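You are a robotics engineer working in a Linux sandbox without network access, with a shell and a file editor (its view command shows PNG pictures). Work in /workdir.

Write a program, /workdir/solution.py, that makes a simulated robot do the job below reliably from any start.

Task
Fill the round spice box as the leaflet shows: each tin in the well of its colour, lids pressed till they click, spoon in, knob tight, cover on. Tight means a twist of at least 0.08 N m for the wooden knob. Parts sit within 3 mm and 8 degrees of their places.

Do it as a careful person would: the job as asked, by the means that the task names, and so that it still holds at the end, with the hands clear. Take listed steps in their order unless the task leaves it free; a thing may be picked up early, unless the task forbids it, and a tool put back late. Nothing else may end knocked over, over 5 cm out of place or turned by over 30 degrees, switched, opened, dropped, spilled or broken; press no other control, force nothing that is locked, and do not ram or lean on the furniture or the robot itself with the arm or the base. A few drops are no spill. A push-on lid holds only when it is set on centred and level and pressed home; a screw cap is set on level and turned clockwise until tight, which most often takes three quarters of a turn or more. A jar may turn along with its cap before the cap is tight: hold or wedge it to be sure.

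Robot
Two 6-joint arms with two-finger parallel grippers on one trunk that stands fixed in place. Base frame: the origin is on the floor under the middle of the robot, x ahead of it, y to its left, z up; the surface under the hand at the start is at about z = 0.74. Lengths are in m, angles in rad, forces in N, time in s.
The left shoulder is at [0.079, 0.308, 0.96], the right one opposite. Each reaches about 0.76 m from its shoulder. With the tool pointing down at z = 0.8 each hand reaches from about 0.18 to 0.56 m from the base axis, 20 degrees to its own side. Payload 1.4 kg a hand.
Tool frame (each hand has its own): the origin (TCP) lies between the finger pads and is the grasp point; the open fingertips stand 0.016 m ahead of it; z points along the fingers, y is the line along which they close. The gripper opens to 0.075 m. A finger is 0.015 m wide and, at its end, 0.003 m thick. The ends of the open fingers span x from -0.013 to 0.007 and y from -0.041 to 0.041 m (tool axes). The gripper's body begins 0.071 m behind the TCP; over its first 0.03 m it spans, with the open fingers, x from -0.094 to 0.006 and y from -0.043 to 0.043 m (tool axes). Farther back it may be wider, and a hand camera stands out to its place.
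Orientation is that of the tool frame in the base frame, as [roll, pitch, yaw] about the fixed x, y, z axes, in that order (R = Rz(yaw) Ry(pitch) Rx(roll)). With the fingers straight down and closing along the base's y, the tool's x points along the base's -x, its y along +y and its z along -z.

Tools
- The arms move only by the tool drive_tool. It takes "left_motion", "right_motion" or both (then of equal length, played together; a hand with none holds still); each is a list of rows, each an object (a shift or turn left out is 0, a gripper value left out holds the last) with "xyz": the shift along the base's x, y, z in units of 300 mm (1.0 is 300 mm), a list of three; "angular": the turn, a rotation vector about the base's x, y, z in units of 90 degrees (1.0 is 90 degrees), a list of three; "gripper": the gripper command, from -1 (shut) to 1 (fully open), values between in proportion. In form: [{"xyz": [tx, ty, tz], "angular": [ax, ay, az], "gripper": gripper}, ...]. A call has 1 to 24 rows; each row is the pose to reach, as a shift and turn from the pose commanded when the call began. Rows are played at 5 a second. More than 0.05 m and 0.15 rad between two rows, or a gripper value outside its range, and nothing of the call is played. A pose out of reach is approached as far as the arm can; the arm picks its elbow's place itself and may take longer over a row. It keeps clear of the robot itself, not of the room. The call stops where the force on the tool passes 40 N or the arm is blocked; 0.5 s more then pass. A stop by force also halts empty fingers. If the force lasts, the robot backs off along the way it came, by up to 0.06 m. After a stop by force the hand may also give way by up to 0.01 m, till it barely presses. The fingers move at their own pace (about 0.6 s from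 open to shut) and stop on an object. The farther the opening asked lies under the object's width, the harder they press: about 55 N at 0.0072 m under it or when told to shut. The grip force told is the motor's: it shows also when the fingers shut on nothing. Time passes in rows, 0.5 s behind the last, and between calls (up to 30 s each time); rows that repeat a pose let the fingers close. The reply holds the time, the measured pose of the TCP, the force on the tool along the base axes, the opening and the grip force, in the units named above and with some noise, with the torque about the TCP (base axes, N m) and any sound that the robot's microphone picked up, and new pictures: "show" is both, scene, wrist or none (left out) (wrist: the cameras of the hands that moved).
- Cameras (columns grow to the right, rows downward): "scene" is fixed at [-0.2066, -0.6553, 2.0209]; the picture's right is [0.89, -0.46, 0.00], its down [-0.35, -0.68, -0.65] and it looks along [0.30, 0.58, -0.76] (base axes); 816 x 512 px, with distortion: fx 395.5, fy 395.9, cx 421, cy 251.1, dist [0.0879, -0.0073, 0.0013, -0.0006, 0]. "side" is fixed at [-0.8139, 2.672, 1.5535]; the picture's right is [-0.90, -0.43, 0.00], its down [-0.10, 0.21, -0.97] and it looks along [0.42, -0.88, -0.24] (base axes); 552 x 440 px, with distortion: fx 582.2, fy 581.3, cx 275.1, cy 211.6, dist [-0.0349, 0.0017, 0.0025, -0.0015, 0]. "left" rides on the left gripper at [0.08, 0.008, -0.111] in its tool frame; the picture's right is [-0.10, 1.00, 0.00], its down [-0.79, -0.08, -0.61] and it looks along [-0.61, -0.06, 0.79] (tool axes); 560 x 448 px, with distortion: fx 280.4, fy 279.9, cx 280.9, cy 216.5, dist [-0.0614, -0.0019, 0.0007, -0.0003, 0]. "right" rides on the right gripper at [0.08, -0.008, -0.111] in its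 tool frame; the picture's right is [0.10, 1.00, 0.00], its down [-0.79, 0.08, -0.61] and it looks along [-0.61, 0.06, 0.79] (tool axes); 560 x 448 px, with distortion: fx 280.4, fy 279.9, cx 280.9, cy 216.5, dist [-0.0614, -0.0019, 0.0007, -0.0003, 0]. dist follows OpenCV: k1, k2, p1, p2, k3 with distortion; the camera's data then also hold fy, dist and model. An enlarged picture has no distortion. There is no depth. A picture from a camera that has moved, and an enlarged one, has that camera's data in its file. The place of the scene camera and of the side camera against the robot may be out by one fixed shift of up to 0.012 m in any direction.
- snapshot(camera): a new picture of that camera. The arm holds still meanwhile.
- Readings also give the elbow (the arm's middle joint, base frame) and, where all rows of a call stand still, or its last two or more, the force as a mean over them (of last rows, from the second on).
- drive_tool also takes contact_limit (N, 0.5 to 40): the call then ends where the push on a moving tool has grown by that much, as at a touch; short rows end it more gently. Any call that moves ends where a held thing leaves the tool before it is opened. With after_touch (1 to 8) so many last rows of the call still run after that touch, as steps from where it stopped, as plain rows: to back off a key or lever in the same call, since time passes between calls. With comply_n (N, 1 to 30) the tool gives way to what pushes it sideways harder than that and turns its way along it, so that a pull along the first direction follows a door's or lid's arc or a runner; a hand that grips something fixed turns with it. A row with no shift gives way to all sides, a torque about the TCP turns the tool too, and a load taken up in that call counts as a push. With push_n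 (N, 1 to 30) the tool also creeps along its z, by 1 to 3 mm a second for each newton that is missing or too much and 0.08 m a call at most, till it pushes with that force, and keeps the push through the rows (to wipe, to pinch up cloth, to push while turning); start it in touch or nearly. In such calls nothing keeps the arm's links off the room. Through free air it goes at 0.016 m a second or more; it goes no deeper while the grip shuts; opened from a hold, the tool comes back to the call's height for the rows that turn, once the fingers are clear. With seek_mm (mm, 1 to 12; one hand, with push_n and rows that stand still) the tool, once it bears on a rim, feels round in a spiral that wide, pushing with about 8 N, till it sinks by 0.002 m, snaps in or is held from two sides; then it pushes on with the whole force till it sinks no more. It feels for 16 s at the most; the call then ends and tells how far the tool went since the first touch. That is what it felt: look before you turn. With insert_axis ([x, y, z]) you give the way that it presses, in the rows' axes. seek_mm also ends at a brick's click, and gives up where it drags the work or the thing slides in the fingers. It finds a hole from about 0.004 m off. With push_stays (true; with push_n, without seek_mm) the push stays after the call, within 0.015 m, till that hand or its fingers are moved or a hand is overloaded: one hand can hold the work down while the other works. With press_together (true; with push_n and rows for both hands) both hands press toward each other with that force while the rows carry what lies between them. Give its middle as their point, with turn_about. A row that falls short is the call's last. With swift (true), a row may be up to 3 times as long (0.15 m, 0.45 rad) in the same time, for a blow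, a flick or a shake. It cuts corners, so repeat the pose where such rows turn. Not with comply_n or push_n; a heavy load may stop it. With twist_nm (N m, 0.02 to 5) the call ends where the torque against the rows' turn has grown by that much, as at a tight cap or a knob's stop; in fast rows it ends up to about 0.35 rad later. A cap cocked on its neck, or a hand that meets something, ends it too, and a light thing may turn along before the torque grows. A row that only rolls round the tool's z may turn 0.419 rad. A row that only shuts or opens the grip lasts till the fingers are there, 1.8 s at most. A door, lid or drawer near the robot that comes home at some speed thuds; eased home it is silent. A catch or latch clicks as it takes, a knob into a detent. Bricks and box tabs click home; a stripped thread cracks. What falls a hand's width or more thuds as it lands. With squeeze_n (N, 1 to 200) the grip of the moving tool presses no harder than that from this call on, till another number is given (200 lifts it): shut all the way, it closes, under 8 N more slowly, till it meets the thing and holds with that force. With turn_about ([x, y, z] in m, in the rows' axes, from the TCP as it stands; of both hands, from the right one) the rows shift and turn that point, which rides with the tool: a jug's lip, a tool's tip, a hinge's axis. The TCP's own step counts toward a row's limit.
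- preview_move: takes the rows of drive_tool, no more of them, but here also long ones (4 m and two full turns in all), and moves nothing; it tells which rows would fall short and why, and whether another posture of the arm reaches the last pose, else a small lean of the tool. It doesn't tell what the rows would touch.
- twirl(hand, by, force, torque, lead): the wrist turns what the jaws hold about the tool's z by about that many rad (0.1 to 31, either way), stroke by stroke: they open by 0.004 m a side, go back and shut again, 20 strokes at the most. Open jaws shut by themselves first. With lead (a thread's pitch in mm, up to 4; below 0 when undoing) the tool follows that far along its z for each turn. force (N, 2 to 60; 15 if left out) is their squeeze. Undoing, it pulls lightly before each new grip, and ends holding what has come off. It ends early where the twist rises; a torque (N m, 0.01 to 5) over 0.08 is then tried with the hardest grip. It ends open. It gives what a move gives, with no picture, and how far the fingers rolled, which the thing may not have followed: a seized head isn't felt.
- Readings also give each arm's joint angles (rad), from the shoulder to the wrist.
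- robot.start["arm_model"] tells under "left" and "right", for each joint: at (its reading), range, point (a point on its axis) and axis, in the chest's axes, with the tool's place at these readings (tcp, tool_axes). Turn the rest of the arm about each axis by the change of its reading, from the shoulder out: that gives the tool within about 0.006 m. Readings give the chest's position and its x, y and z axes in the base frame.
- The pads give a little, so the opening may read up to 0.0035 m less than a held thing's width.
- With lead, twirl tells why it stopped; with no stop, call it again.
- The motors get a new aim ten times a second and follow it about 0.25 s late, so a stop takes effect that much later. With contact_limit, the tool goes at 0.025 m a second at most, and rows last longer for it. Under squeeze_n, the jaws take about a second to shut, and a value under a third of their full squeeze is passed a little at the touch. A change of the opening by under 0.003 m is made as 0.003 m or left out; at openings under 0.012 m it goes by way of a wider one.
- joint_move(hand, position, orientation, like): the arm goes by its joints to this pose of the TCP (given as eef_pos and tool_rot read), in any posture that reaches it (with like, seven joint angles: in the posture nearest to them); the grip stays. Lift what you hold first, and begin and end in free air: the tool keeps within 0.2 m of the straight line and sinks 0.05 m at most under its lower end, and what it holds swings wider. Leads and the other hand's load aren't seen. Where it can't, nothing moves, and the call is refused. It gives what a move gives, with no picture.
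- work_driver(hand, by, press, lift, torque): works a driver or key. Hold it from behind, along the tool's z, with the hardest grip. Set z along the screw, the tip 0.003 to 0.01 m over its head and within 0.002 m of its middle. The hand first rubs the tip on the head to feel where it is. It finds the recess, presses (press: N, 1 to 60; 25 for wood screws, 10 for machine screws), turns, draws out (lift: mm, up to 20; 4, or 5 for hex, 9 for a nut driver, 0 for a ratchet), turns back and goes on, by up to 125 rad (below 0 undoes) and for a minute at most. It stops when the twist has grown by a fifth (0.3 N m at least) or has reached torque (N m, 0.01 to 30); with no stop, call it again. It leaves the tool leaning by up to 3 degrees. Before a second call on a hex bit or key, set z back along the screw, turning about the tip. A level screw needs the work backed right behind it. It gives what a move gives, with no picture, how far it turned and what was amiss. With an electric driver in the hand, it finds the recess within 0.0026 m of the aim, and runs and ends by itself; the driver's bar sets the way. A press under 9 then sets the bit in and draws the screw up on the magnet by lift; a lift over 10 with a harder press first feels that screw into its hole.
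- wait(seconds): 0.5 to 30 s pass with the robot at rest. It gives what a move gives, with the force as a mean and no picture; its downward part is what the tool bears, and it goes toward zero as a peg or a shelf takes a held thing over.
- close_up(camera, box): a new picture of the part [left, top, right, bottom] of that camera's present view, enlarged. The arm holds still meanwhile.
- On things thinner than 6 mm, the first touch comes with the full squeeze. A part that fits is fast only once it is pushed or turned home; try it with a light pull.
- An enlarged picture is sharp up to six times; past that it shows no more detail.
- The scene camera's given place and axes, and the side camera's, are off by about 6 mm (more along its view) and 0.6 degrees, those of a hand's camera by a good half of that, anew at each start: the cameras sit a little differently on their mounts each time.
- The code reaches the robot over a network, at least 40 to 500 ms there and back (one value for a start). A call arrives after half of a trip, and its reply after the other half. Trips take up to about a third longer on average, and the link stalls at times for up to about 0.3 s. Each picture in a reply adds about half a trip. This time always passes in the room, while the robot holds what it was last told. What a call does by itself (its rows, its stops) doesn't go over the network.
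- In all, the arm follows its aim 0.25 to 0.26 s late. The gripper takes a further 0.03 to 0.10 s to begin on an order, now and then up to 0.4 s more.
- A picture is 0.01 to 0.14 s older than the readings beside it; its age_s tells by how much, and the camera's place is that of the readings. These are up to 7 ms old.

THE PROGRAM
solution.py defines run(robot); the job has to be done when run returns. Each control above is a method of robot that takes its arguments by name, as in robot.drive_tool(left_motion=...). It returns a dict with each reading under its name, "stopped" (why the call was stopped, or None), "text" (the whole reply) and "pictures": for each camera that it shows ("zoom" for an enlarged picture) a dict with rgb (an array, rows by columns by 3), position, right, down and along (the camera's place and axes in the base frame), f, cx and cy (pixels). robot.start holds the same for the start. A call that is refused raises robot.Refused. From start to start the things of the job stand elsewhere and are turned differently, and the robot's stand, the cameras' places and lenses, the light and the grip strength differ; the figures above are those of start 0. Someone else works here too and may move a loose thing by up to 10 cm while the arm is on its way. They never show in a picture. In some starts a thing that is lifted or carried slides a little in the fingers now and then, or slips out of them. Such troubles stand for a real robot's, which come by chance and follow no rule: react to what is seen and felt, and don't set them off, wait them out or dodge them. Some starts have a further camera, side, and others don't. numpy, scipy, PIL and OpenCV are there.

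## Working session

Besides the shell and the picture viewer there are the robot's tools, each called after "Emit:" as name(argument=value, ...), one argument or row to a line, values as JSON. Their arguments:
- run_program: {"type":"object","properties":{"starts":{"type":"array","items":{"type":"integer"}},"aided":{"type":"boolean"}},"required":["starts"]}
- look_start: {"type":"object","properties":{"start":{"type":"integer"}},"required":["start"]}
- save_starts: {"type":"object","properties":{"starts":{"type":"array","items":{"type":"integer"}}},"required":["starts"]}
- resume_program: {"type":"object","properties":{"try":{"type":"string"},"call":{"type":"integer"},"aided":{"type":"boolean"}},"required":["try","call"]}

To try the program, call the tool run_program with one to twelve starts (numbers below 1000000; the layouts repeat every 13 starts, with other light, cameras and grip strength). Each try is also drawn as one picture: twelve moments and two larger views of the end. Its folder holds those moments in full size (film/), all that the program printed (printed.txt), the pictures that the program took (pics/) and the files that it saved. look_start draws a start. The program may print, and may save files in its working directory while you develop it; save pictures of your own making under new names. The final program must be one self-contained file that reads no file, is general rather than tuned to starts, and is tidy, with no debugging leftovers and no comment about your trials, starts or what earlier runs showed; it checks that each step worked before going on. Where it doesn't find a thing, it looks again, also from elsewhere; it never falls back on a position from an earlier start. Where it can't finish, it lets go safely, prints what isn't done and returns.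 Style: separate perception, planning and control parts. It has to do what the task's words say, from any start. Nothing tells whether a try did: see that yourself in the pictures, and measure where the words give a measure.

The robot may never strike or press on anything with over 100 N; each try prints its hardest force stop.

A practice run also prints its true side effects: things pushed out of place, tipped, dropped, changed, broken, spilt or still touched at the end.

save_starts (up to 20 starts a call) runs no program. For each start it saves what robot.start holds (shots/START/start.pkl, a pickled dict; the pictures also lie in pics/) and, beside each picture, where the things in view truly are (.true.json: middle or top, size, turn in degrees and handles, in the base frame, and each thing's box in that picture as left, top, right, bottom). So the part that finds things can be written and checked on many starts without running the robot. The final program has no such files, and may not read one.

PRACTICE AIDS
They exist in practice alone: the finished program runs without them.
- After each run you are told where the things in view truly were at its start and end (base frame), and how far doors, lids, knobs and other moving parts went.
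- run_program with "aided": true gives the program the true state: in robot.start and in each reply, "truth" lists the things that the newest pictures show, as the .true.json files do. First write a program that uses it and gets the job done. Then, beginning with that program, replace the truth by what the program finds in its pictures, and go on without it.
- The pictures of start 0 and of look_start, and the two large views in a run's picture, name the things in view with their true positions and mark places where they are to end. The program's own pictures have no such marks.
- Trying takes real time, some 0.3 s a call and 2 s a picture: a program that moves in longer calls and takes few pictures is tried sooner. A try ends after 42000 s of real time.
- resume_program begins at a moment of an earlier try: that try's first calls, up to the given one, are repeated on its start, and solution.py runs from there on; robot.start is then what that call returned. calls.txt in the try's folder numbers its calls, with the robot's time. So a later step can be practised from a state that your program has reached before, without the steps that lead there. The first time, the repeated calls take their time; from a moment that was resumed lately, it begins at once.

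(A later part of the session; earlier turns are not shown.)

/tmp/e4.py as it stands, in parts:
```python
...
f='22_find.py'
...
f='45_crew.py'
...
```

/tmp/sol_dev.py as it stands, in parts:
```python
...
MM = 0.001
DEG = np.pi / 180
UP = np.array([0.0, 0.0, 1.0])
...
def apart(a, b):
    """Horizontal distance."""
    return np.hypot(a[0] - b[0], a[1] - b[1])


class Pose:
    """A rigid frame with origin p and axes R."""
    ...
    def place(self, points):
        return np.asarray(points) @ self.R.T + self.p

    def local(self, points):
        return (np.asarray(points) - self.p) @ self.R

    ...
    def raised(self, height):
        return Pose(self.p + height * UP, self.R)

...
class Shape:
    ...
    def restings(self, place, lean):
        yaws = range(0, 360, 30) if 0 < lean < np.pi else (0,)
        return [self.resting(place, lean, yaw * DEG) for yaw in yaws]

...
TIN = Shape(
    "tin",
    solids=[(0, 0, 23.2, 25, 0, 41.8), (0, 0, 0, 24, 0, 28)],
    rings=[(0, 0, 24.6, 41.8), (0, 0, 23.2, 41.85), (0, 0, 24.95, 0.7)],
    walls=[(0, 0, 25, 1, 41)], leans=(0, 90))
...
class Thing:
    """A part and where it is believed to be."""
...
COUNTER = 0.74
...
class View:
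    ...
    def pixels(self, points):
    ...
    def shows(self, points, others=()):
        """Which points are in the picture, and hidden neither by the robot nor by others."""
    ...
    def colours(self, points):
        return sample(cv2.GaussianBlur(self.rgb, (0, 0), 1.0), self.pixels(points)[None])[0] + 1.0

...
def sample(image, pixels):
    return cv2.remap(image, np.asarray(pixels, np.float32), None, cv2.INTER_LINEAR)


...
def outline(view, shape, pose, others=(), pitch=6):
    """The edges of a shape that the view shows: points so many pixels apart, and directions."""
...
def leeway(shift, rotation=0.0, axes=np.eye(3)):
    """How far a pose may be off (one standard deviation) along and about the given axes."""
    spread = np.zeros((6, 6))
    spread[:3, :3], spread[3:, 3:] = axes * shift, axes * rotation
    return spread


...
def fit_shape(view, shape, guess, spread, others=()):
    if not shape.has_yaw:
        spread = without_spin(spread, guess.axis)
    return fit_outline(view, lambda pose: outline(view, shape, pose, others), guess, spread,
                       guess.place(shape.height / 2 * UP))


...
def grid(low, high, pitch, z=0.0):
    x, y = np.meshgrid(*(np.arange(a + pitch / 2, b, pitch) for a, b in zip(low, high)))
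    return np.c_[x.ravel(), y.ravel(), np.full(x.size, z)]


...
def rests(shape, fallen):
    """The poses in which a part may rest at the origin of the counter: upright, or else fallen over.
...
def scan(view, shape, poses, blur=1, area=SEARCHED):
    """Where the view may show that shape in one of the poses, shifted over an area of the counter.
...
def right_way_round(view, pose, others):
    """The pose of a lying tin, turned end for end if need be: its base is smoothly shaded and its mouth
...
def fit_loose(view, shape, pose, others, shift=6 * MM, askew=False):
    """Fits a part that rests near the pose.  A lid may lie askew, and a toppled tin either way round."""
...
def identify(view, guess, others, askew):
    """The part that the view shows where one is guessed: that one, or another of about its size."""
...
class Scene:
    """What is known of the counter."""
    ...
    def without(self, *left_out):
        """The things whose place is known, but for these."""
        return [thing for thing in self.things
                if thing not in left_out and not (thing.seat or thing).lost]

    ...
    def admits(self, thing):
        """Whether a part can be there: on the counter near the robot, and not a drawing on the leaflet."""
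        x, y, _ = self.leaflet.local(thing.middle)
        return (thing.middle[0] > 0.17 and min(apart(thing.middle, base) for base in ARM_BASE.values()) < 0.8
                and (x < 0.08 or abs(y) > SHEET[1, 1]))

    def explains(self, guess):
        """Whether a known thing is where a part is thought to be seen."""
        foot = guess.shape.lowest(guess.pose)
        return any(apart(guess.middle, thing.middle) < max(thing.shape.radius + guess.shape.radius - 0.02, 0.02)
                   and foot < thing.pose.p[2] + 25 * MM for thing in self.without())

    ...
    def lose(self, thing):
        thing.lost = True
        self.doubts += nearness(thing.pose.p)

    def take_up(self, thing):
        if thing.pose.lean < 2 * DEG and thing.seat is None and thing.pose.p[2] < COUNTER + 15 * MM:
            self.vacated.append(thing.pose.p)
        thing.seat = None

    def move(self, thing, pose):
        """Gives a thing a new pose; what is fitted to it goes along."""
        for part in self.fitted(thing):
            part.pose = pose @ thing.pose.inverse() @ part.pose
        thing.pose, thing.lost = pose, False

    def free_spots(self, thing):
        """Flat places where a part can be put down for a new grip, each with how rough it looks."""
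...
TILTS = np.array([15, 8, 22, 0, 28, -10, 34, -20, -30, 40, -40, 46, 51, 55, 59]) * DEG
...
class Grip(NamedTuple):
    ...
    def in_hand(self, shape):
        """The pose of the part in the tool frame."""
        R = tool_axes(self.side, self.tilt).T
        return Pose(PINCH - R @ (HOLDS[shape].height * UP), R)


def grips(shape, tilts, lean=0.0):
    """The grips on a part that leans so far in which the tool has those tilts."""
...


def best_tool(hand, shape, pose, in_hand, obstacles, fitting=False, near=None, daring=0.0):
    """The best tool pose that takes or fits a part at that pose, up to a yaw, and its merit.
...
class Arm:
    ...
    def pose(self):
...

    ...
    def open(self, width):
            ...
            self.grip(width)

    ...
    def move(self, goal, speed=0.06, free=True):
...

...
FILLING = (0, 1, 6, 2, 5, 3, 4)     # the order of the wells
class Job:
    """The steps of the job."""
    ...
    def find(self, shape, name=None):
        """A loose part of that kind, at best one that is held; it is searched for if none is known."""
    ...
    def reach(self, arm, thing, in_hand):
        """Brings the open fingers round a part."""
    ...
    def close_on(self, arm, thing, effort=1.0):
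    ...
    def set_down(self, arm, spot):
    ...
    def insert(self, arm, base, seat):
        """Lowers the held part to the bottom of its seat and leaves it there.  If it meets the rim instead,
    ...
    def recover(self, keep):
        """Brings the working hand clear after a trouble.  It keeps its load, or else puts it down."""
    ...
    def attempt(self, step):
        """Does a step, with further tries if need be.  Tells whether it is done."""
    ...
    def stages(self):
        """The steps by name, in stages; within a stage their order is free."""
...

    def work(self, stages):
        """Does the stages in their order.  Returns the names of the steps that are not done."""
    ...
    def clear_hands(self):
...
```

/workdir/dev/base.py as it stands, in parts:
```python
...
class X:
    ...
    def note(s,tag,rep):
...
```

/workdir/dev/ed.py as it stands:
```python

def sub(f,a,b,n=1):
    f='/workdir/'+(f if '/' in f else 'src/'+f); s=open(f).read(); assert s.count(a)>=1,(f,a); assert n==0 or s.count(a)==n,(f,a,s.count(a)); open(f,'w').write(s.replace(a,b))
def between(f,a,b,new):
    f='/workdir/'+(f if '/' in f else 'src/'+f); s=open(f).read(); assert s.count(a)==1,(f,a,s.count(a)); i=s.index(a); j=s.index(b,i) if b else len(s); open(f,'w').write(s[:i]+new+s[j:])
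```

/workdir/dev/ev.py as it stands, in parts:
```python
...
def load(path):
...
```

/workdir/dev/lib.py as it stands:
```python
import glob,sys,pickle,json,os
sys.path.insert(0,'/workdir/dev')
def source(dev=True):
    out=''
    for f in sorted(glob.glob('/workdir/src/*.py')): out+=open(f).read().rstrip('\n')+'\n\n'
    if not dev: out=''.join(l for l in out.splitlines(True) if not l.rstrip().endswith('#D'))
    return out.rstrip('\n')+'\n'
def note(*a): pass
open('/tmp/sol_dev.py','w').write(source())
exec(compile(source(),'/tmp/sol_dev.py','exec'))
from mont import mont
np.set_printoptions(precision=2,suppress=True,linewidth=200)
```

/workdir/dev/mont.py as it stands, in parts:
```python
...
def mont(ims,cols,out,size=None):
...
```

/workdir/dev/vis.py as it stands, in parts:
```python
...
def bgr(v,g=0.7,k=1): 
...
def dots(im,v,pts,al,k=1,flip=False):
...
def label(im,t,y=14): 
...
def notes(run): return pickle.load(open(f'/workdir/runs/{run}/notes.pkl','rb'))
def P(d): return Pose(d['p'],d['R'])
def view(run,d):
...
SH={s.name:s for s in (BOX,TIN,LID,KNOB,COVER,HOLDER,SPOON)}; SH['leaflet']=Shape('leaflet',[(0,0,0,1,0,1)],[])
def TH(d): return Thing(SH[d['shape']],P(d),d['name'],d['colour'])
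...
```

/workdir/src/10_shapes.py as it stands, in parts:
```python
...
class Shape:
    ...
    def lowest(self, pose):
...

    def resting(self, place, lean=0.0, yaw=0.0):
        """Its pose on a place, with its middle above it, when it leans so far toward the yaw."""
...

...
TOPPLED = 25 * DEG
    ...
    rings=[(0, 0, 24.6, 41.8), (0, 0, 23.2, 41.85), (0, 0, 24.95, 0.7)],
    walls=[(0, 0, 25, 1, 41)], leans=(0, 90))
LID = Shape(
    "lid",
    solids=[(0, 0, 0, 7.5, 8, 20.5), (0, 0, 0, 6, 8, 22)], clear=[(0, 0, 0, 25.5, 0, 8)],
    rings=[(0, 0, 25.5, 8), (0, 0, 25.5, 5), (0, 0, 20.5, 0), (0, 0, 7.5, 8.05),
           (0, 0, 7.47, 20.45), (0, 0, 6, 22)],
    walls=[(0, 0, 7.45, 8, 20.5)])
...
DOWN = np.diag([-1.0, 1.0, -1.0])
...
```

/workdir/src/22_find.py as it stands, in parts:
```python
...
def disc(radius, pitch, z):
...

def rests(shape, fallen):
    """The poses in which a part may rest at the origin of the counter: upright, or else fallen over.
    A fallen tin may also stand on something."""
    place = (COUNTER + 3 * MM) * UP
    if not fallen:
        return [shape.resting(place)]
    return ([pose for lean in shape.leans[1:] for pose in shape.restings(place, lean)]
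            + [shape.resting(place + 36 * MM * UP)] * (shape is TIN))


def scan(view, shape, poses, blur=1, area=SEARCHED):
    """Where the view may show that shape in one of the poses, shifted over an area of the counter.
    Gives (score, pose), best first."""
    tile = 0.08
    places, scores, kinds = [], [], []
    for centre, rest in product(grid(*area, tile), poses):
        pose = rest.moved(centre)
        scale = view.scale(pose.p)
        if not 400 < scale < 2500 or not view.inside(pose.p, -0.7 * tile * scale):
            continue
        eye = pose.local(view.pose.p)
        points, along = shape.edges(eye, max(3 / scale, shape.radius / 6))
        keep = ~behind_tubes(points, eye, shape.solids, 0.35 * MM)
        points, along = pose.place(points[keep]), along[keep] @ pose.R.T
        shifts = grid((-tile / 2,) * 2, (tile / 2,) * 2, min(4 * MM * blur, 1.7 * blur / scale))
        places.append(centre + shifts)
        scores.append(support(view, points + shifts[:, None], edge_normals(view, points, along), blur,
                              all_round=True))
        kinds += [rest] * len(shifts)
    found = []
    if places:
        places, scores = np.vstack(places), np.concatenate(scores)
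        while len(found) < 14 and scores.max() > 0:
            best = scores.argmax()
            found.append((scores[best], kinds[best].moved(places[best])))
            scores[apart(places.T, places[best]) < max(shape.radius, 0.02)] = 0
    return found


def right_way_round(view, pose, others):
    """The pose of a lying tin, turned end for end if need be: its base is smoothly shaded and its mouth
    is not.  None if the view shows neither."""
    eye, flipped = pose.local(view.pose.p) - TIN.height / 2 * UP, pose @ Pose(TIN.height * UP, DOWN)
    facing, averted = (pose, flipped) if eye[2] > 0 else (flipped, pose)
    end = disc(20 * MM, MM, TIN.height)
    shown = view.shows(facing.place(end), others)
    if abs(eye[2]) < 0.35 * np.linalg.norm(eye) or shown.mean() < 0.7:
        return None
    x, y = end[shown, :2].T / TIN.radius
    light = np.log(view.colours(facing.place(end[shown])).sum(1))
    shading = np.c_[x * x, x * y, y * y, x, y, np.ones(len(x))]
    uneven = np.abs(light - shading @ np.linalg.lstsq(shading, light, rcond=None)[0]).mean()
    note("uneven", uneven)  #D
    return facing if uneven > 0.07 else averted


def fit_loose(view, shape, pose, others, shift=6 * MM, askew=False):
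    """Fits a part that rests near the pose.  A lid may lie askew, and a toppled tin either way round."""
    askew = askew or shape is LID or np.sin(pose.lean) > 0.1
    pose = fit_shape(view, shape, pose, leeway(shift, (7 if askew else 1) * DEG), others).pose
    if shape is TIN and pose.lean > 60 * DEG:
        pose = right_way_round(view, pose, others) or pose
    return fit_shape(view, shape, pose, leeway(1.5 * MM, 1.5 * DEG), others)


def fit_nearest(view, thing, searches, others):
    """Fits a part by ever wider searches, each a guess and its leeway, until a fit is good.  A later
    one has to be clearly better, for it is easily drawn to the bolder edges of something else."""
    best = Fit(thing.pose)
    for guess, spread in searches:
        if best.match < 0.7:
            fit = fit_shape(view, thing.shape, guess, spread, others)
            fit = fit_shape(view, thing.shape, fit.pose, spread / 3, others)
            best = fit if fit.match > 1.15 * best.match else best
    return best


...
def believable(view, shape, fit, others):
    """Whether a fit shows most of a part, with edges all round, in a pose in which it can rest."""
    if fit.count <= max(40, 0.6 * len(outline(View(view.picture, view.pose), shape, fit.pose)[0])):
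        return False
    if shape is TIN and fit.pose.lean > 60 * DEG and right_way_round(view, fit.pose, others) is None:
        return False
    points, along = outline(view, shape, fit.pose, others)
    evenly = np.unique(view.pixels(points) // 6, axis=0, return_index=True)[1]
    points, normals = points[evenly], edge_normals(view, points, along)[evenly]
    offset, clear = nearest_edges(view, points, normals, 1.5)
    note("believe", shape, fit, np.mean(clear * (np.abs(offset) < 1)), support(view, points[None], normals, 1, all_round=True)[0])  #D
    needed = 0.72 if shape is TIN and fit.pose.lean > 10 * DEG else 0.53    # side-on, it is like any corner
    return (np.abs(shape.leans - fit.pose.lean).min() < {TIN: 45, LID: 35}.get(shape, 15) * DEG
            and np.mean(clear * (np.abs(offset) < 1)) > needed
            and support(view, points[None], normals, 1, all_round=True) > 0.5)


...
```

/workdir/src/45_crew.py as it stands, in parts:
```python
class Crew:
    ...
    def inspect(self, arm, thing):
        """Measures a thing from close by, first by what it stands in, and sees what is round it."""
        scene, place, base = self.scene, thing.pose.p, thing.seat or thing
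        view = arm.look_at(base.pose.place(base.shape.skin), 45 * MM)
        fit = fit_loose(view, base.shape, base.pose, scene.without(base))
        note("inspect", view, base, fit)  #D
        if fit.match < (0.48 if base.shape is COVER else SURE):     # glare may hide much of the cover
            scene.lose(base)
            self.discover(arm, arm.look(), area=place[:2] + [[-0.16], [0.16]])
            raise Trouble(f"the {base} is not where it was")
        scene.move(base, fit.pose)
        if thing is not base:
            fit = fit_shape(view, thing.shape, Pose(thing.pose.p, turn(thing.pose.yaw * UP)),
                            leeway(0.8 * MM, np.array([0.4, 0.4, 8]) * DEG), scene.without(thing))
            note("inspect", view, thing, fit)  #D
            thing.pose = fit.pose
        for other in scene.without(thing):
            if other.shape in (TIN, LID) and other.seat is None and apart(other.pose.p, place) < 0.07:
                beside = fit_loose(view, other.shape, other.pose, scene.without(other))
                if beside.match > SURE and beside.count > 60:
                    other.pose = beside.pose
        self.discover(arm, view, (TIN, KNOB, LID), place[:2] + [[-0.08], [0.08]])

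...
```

View /workdir/v/a.png

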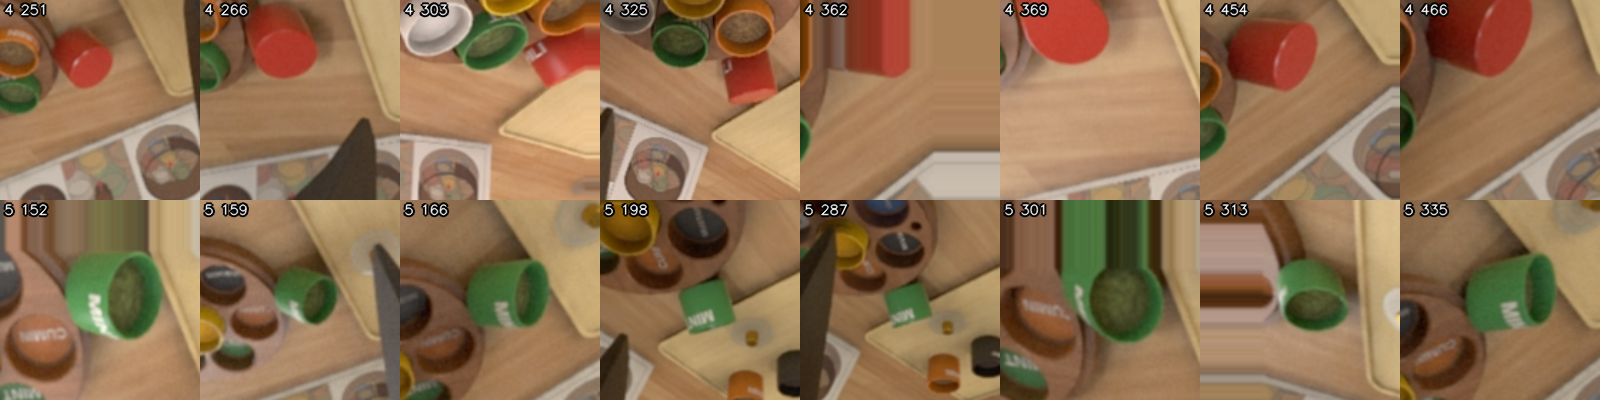

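```bash
cd /workdir && python - <<'E'
import sys; sys.path.insert(0,'/workdir/dev')
from vis import *
import lib
np.set_printoptions(precision=0,suppress=True,linewidth=220)
for run,lo,hi,p in (('039_start4',244,487,(525,100,765)),('039_start5',145,397,(468,160,765))):
    p=np.array(p)*MM; k=0
    for n in notes(run):
        if lo<n[0]<hi and n[1]=='discover' and apart(Thing(SH[n[3]],P(n[5])).middle,p)<0.025 and k<9:
            k+=1; v=view(run,n[2]); B=[]
            lib.note=lambda t,*a: B.append('%s m%.2f n%d lean%.0f even%.2f round%.2f'%(a[0].name,a[1].match,a[1].count,a[1].pose.lean/DEG,a[2],a[3])) if t=='believe' else None
            g=Thing(SH[n[3]],P(n[5])); f=fit_loose(v,g.shape,g.pose,[],askew=True)
            r=identify(v,g,[],True)
            print(run,n[0],n[3],'%.2f'%n[4],g.middle/MM,'lean %.0f'%(g.pose.lean/DEG),'fit %.2f lean %.0f'%(f.match,f.pose.lean/DEG),'->',r and r.shape.name,B)
E
```

```text
039_start5 153 tin 0.55 [469. 174. 764.] lean 0 fit 0.42 lean 19 -> None []
039_start5 157 spoon holder 0.46 [490. 171. 764.] lean 0 fit 0.42 lean 6 -> None []
039_start5 161 tin 0.55 [463. 166. 768.] lean 90 fit 0.39 lean 73 -> None []
039_start5 302 tin 0.51 [465. 176. 764.] lean 0 fit 0.56 lean 25 -> None []
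039_start5 311 spoon holder 0.44 [475. 167. 764.] lean 0 fit 0.42 lean 24 -> None []
039_start5 317 tin 0.39 [459. 175. 764.] lean 0 fit 0.32 lean 21 -> None []
039_start5 323 tin 0.46 [454. 174. 768.] lean 90 fit 0.53 lean 99 -> None []
039_start5 348 tin 0.56 [466. 173. 764.] lean 0 fit 0.46 lean 21 -> None []
039_start5 358 lid 0.46 [481. 164. 754.] lean 0 fit 0.32 lean 25 -> None []
```

```bash
cd /workdir && python - <<'E'
import sys; sys.path.insert(0,'/workdir/dev')
from vis import *
np.set_printoptions(precision=0,suppress=True,linewidth=220)
run='039_start4'; p=np.array((528,92,765))*MM
for n in notes(run):
    if n[1]=='scene': leaf=P(n[3]); print('leaflet',leaf.p/MM,leaf.yaw/DEG,leaf.local(p)/MM,'box',n[2][0]['p']/MM,[(t['name'] or t['shape'],*(t['p'][:2]/MM).round()) for t in n[2] if apart(t['p'],p)<0.1])
    if n[0] in(251,266,325,454) and n[1]=='look':
        v=view(run,n[2])
        for fallen in False,True:
            F=scan(v,TIN,rests(TIN,fallen))
            print(n[0],fallen,[(i,'%.2f'%s,Thing(TIN,q).middle/MM,round(q.lean/DEG)) for i,(s,q) in enumerate(F) if apart(Thing(TIN,q).middle,p)<0.045],'last %.2f'%F[-1][0])
E
```

```text
leaflet [651.  -2. 740.] 7.734930234266143 [-109.  110.   25.] box [438.   9. 740.] []
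251 False [] last 0.33
251 True [] last 0.47
266 False [] last 0.29
266 True [] last 0.52
325 False [] last 0.31
325 True [(8, '0.48', array([521.,  58., 768.]), 90)] last 0.46
454 False [] last 0.28
454 True [] last 0.51
```

```bash
cd /workdir && cat > /tmp/e.py <<'E'
import sys; sys.path.insert(0,'/workdir/dev')
from ed import *
sub('22_find.py','len(found) < 14','len(found) < 60')
E
python /tmp/e.py; python - <<'E'
import sys; sys.path.insert(0,'/workdir/dev')
from vis import *
np.set_printoptions(precision=0,suppress=True,linewidth=220)
run='039_start4'; p=np.array((528,80,765))*MM
sc=Scene()
for n in notes(run):
    if n[1]=='scene': sc.leaflet=P(n[3]); sc.things=[TH(t) for t in n[2] if t['name'] not in('turmeric','mint','salt','cumin','chili')]
    if n[0] in(251,266,303,325,454,466) and n[1]=='look':
        v=view(run,n[2])
        for fallen in True,:
            F=scan(v,TIN,rests(TIN,fallen)); G=[(s,q) for s,q in F if sc.admits(Thing(TIN,q)) and not sc.explains(Thing(TIN,q)) and s>0.38]
            print(n[0],[(i,'%.2f'%s,Thing(TIN,q).middle/MM,round(q.lean/DEG)) for i,(s,q) in enumerate(F) if apart(Thing(TIN,q).middle,p)<0.045],'last %.2f'%F[-1][0],'unexplained',len(G),[i for i,(s,q) in enumerate(G) if apart(Thing(TIN,q).middle,p)<0.03])
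E
```

```text
251 [] last 0.32 unexplained 17 []
266 [] last 0.29 unexplained 19 []
303 [(1, '0.52', array([505.,  67., 768.]), 90), (40, '0.32', array([506.,  94., 768.]), 90)] last 0.28 unexplained 8 []
325 [(8, '0.48', array([521.,  58., 768.]), 90)] last 0.32 unexplained 16 []
454 [(47, '0.31', array([497.,  90., 768.]), 90)] last 0.29 unexplained 15 []
466 [] last 0.32 unexplained 13 []
```

```bash
cd /workdir && python - <<'E'
import sys,time; sys.path.insert(0,'/workdir/dev')
from vis import *
np.set_printoptions(precision=0,suppress=True,linewidth=220)
ims=[]
for run,p,cs in (('039_start4',(520,80,765),(251,266,325,454)),('039_start5',(468,165,765),(152,166,198,335))):
  p=np.array(p)*MM
  for n in notes(run):
    if n[0] in cs and n[1]=='look':
        v=view(run,n[2]); t=time.time()
        poses=[q for lean in range(0,181,20) for q in TIN.restings((COUNTER+3*MM)*UP,lean*DEG)]
        F=scan(v,TIN,poses,1,p[:2]+[[-.04],[.04]])[:3]
        f=max((fit_loose(v,TIN,q,[],askew=True) for s,q in F),key=lambda f:f.match)
        print(n[0],[('%.2f'%s,round(q.lean/DEG)) for s,q in F],'%.2f'%f.match,Thing(TIN,f.pose).middle/MM,round(f.pose.lean/DEG),'%.1fs'%(time.time()-t))
        im=bgr(v,0.7,2); dots(im,v,*outline(v,TIN,f.pose,(),3),2)
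        ims.append(cv2.getRectSubPix(im,(300,300),tuple(2*v.pixels(p))))
mont(ims,4,'v/a.png',None)
E
```

```text
251 [('0.61', 140), ('0.41', 80), ('0.33', 60)] 0.67 [481.  49. 773.] 40 0.6s
266 [('0.62', 140), ('0.44', 60), ('0.31', 80)] 0.70 [479.  68. 775.] 86 0.7s
325 [('0.57', 80), ('0.51', 0), ('0.47', 100)] 0.81 [491.  39. 763.] 1 0.6s
454 [('0.56', 120), ('0.35', 40), ('0.31', 80)] 0.67 [493.  38. 772.] 51 0.8s
152 [('0.84', 40), ('0.62', 60), ('0.45', 40)] 0.78 [468. 168. 770.] 42 1.3s
166 [('0.76', 40), ('0.36', 80), ('0.34', 60)] 0.81 [465. 164. 770.] 43 1.0s
198 [('0.58', 140), ('0.39', 80), ('0.38', 140)] 0.93 [460. 160. 775.] 129 0.7s
335 [('0.72', 40), ('0.47', 120), ('0.41', 120)] 0.81 [466. 164. 771.] 43 1.1s
```

View /workdir/v/a.png

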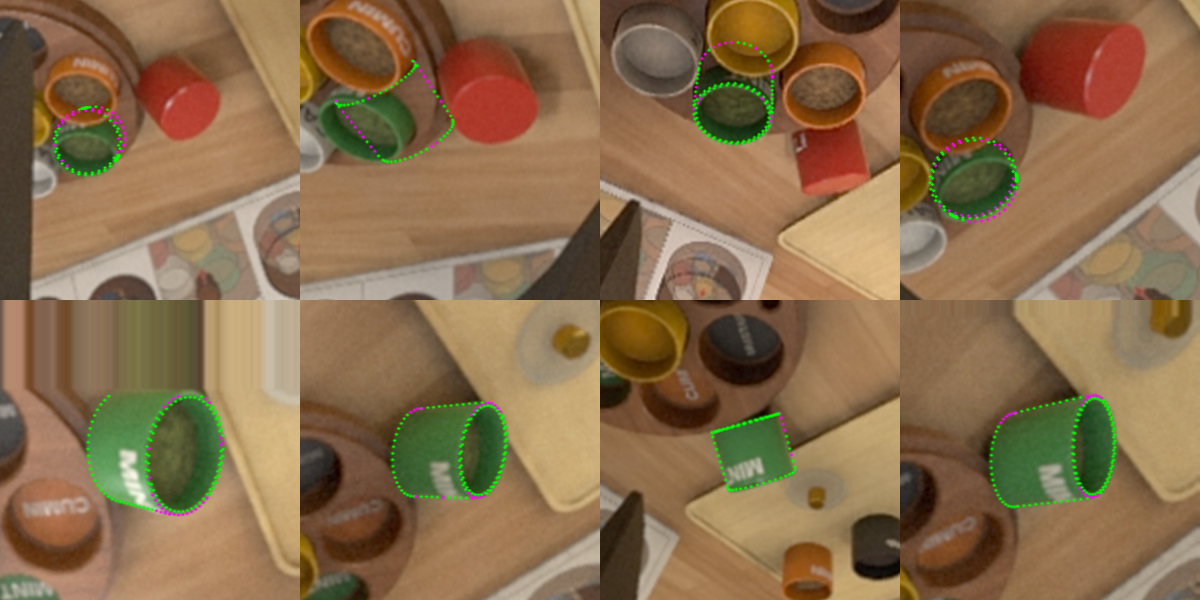

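```bash
cd /workdir && python - <<'E'
import sys,time; sys.path.insert(0,'/workdir/dev')
from vis import *
import lib
np.set_printoptions(precision=1,suppress=True,linewidth=220)
U={}
for run in sorted(os.listdir('runs')):
    if run<'032' or not os.path.exists(f'runs/{run}/notes.pkl'): continue
    for n in notes(run):
        if n[1]=='inspect' and n[3]['shape']=='tin' and n[4]['match']>0.62 and P(n[4]).lean<60*DEG:
            lib.note=lambda t,u: U.setdefault(n[3]['name'],[]).append(100*u)
            right_way_round(view(run,n[2]),P(n[4]),[])
for k,u in U.items(): print(k,len(u),np.sort(u)[:6],np.median(u))
E
```

```text
turmeric 50 [10.2 10.3 10.3 10.5 10.6 10.6] 12.888510969522667
mint 61 [10.6 10.8 11.3 13.9 14.3 14.4] 17.409111878772006
salt 56 [ 9.6 10.6 10.6 10.6 10.7 10.7] 13.319990522059467
cumin 52 [ 4.1  6.7 10.6 10.9 11.  11. ] 13.272288658501134
chili 61 [ 7.4  7.9  8.3  9.4  9.6 10.8] 16.6309373684798
mustard 51 [ 2.1 17.2 18.9 19.3 19.7 20.4] 25.183108758452576
coriander 54 [ 9.3  9.5  9.6  9.6  9.7 10. ] 15.82329691420501
```

```bash
cd /workdir && python - <<'E'
import sys,time; sys.path.insert(0,'/workdir/dev')
from vis import *
import lib
ims=[]
for run in sorted(os.listdir('runs')):
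    if run<'032' or not os.path.exists(f'runs/{run}/notes.pkl'): continue
    for n in notes(run):
        if n[1]=='inspect' and n[3]['shape']=='tin' and n[4]['match']>0.62 and P(n[4]).lean<60*DEG:
            U=[]; lib.note=lambda t,u: U.append(100*u); v=view(run,n[2])
            right_way_round(v,P(n[4]),[])
            if U and U[0]<8.5:
                im=bgr(v); dots(im,v,*outline(v,TIN,P(n[4]),(),8))
                ims.append(label(cv2.getRectSubPix(im,(280,280),tuple(v.pixels(Thing(TIN,P(n[4])).middle))),f'{run} {n[0]} {U[0]:.1f} m{n[4]["match"]:.2f} l{P(n[4]).lean/DEG:.0f}'))
mont(ims,6,'v/a.png',None)
E
```

```text
(no output)
```

View /workdir/v/a.png

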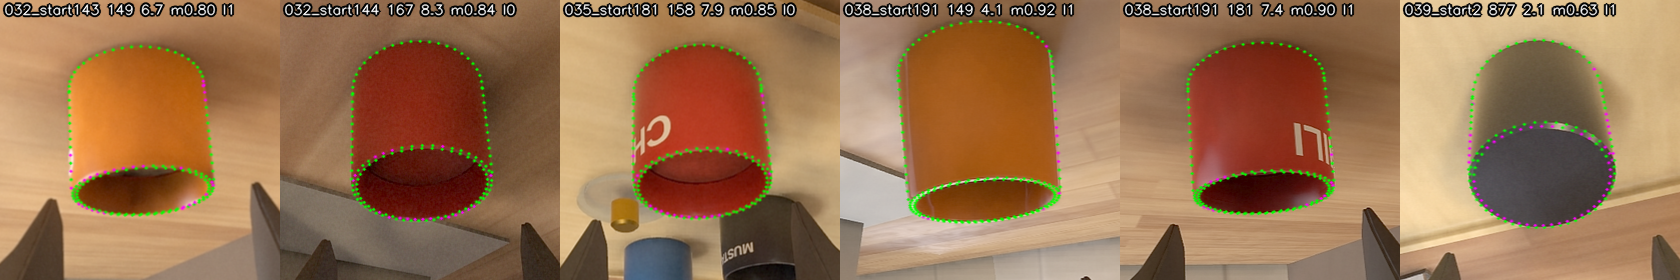

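```bash
cd /workdir && python - <<'E'
import sys,time; sys.path.insert(0,'/workdir/dev')
from vis import *
import lib
np.set_printoptions(precision=1,suppress=True,linewidth=220)
R=[]
for run in sorted(os.listdir('runs')):
    if run<'029' or not os.path.exists(f'runs/{run}/notes.pkl') or not glob.glob(f'runs/{run}/pics/0[1-9]*.png'): continue
    for n in notes(run):
        d=n[6] if n[1]=='discover' else dict(n[4],shape=n[3]['shape']) if n[1] in('inspect','seated') and n[4]['match']>0.53 else None
        if d and d['shape']=='tin' and P(d).lean<60*DEG:
            U=[]; lib.note=lambda t,u: U.append(100*u)
            try: v=view(run,n[2])
            except Exception: continue
            right_way_round(v,P(d),[]); e=P(d).local(v.pose.p)-TIN.height/2*UP
            if U: R.append((U[0],e[2]/np.linalg.norm(e),np.linalg.norm(e),n[1],run,n[0]))
pickle.dump(R,open('/tmp/R.pkl','wb'))
for tag in('discover','inspect','seated'):
    for lo,hi in (.35,.5),(.5,.6),(.6,.7),(.7,.85),(.85,1):
        S=sorted(r for r in R if r[3]==tag and lo<r[1]<=hi)
        print(tag,lo,len(S),np.array([r[0] for r in S[:7]]),[r[4:] for r in S if r[0]<6][:4])
O=pickle.load(open('/tmp/ends.pkl','rb'))
print([round(O[i]['cos'],2) for i in list(range(19))+[24]])
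E
```

```text
discover 0.35 140 [2.8 4.9 5.  5.3 5.3 5.6 5.6] [('029_start138', 43), ('035_start175', 38), ('038_start194', 36), ('031_start19', 38)]
discover 0.5 133 [2.3 3.  8.  8.1 8.1 8.2 8.5] [('039_start2', 872), ('039_start2', 567)]
discover 0.6 170 [1.1 7.5 7.8 7.9 7.9 8.2 8.2] [('039_start2', 723)]
discover 0.7 329 [6.7 6.9 7.2 7.4 7.5 7.5 7.5] []
discover 0.85 121 [0.4 3.1 3.2 3.8 3.9 4.3 4.4] [('030_start2', 355), ('030_start4', 647), ('030_start4', 315), ('030_start4', 867)]
inspect 0.35 15 [ 4.1  6.7  7.4  9.4  9.6 10.6 10.8] [('038_start191', 149)]
inspect 0.5 61 [ 7.9  9.6 10.7 10.8 11.2 11.3 11.6] []
inspect 0.6 106 [2.6 3.5 8.1 8.3 8.8 9.3 9.5] [('039_start2', 726), ('039_start2', 572)]
inspect 0.7 359 [ 1.4  2.1  4.8  9.9 10.2 10.3 10.3] [('031_start4', 913), ('039_start2', 877), ('030_start2', 312)]
inspect 0.85 51 [ 1.6  7.6  9.3  9.5  9.6  9.7 10. ] [('031_start5', 1020)]
seated 0.35 0 [] []
seated 0.5 66 [6.8 7.  7.4 7.6 7.7 7.7 7.9] []
seated 0.6 76 [8.2 8.5 8.6 8.8 8.8 8.9 9.1] []
seated 0.7 260 [ 1.   2.7 10.5 10.5 10.6 10.8 10.8] [('031_start4', 928), ('039_start2', 893)]
seated 0.85 28 [ 2.  10.6 11.5 11.7 12.1 12.4 12.5] [('031_start5', 1039)]
[np.float64(0.38), np.float64(0.67), np.float64(0.49), np.float64(0.97), np.float64(0.56), np.float64(0.66), np.float64(0.42), np.float64(0.96), np.float64(0.71), np.float64(0.47), np.float64(0.98), np.float64(0.98), np.float64(0.75), np.float64(0.57), np.float64(0.96), np.float64(0.97), np.float64(0.57), np.float64(0.4), np.float64(0.91), np.float64(0.41)]
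```

```bash
cd /workdir && python - <<'E'
import sys,time; sys.path.insert(0,'/workdir/dev')
from vis import *
R=pickle.load(open('/tmp/R.pkl','rb')); ims=[]
for r in sorted(R):
    if r[0]<7 and r[1]>0.5:
        n=[n for n in notes(r[4]) if n[0]==r[5] and n[1]==r[3]][0]; v=view(r[4],n[2]); d=n[6] if r[3]=='discover' else n[4]
        px=v.pixels(P(d).place(grid((-.032,-.032),(.032,.032),0.0005,TIN.height))).reshape(128,128,2)
        ims.append(label(label(sample(bgr(v),px),'%.1f c%.2f %s'%(r[0],r[1],r[3][0])),f'{r[4][1:3]}_{r[4][9:]} {r[5]}',124))
mont(ims,10,'v/a.png',None)
E
```

```text
(no output)
```

View /workdir/v/a.png

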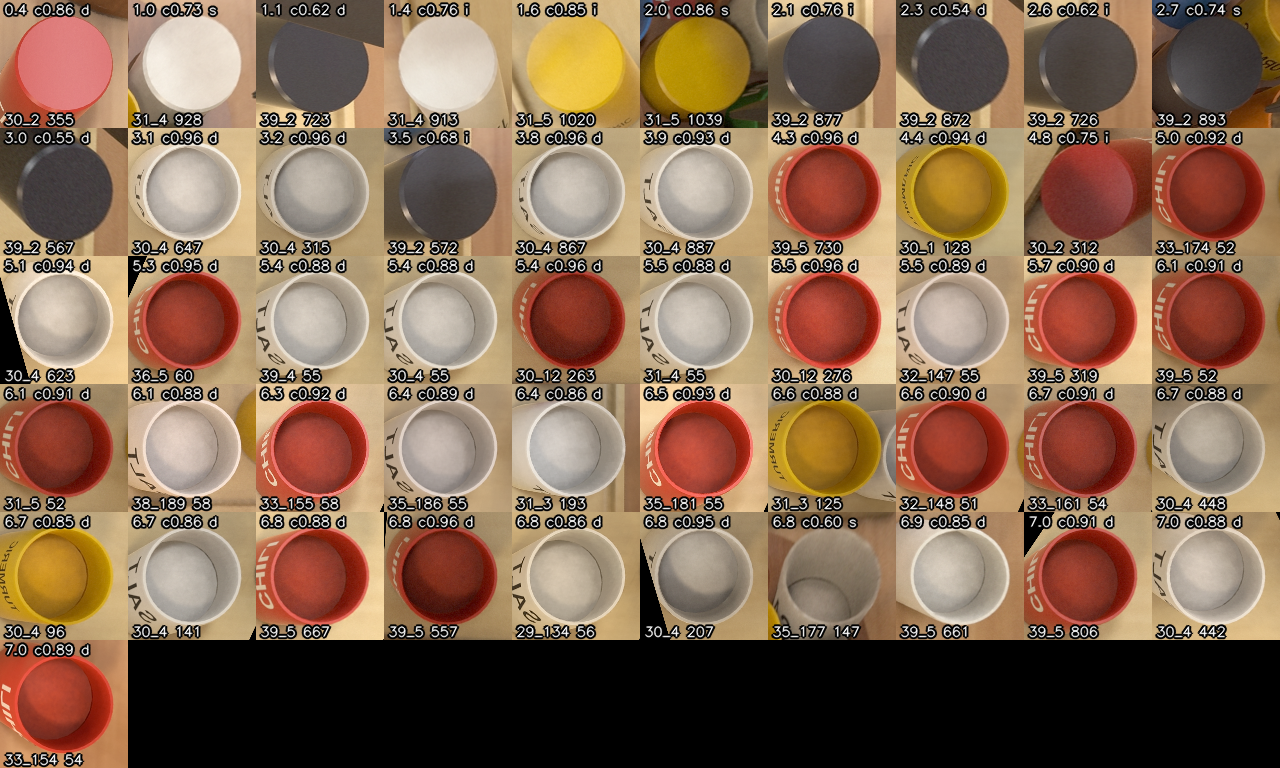

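```bash
cd /workdir && cat > /tmp/e.py <<'E'
import sys; sys.path.insert(0,'/workdir/dev')
from ed import *
sub('22_find.py','len(found) < 60','len(found) < 14')
between('22_find.py','def right_way_round','def fit_nearest','''def right_way_round(view, pose, others):
    """The pose of a tin, turned end for end if need be: its base is smoothly shaded and its mouth is not.
    None if the view doesn't tell, as when light falls into the mouth and only wall or only spice shows."""
    eye, flipped = pose.local(view.pose.p) - TIN.height / 2 * UP, pose @ Pose(TIN.height * UP, DOWN)
    facing, averted = (pose, flipped) if eye[2] > 0 else (flipped, pose)
    end = disc(20 * MM, MM, TIN.height)
    shown = view.shows(facing.place(end), others)
    flattest, steepest = (0.35, 1.0) if np.sin(pose.lean) > 0.8 else (0.5, 0.86)
    if not flattest < abs(eye[2]) / np.linalg.norm(eye) < steepest or shown.mean() < 0.7:
        return None
    x, y = end[shown, :2].T / TIN.radius
    light = np.log(view.colours(facing.place(end[shown])).sum(1))
    shading = np.c_[x * x, x * y, y * y, x, y, np.ones(len(x))]
    uneven = np.abs(light - shading @ np.linalg.lstsq(shading, light, rcond=None)[0]).mean()
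    note("uneven", uneven)  #D
    return facing if uneven > 0.056 else averted


def fit_loose(view, shape, pose, others, shift=6 * MM, askew=False):
    """Fits a part that rests near the pose.  A lid may lie askew, and a tin that may, either way round."""
    askew = askew or shape is LID or np.sin(pose.lean) > 0.1
    pose = fit_shape(view, shape, pose, leeway(shift, (7 if askew else 1) * DEG), others).pose
    if shape is TIN and askew:
        pose = right_way_round(view, pose, others) or pose
    return fit_shape(view, shape, pose, leeway(1.5 * MM, 1.5 * DEG), others)


''')
between('22_find.py','def rests','def scan','''def rests(shape, fallen):
    """The poses in which a part may rest at the origin of the counter: upright, or else fallen over.
    A fallen tin may also lean against something, or stand on it."""
    place = (COUNTER + 3 * MM) * UP
    if not fallen:
        return [shape.resting(place)]
    poses = [pose for lean in shape.leans[1:] for pose in shape.restings(place, lean)]
    if shape is TIN:
        poses += [*TIN.restings(place, 45 * DEG), TIN.resting(place + 36 * MM * UP)]
    return poses


''')
sub('10_shapes.py','leans=(0, 90))','leans=(0, 90, 180))')
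sub('22_find.py','fit.pose.lean > 60 * DEG and right_way_round','fit.pose.lean > TOPPLED and right_way_round')
sub('22_find.py','shape is TIN and fit.pose.lean > 10 * DEG else 0.53    # side-on, it is like any corner','shape is TIN and np.sin(fit.pose.lean) > 0.17 else 0.53    # side-on, it is like any corner')
sub('45_crew.py','''        fit = fit_loose(view, base.shape, base.pose, scene.without(base))
''','''        fit = fit_loose(view, base.shape, base.pose, scene.without(base),
                        askew=base.shape is TIN and base.tries > 1)
''')
E
python /tmp/e.py; cat > dev/x_over.py <<'E'
def experiment(robot):
    job=Job(robot); job.patience=60; st=job.stages(); scene=job.scene
    def tumble(tin,goal):
        obstacles=scene.obstacles(tin); obstacles.floor=min(obstacles.floor,TIN.lowest(tin.pose)); opts=[]
        places,rough=scene.free_spots(tin); places=places[np.argsort(60*rough+8*apart(places.T,tin.pose.p))[:12]]
        for g in grips(TIN,TILTS,tin.pose.lean):
            m,t=best_tool(g.hand,TIN,tin.pose,g.in_hand(TIN),obstacles)
            if t is None or abs(abs(g.tilt)-goal)>60*DEG: continue
            for p in places:
                for spot in TIN.restings(p,goal):
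                    opts.append((m+best_tool(g.hand,TIN,spot,g.in_hand(TIN),obstacles)[0],g,spot))
        m,g,spot=max(opts,key=lambda o:o[0]); arm=job.crew.arms[g.hand]
        job.reach(arm,tin,g.in_hand(TIN)); job.close_on(arm,tin); scene.take_up(tin); arm.move(arm.pose.raised(0.028)); job.set_down(arm,spot)
    job.work(st[:1])
    for well in FILLING[:3]:
        tin=job.find(TIN,job.wells[well])
        try: tumble(tin,85*DEG); tumble(tin,172*DEG)
        except Trouble as t: print('setup',t); job.recover(False)
        print(tin,tin.middle,round(tin.pose.lean/DEG),CALLS[0]); scene.lose(tin); job.recover(False)
        print(job.attempt(partial(job.put_tin,well)),CALLS[0])
    job.clear_hands()
E
python dev/build.py dev/x_over.py
```

```text
2354 lines
```

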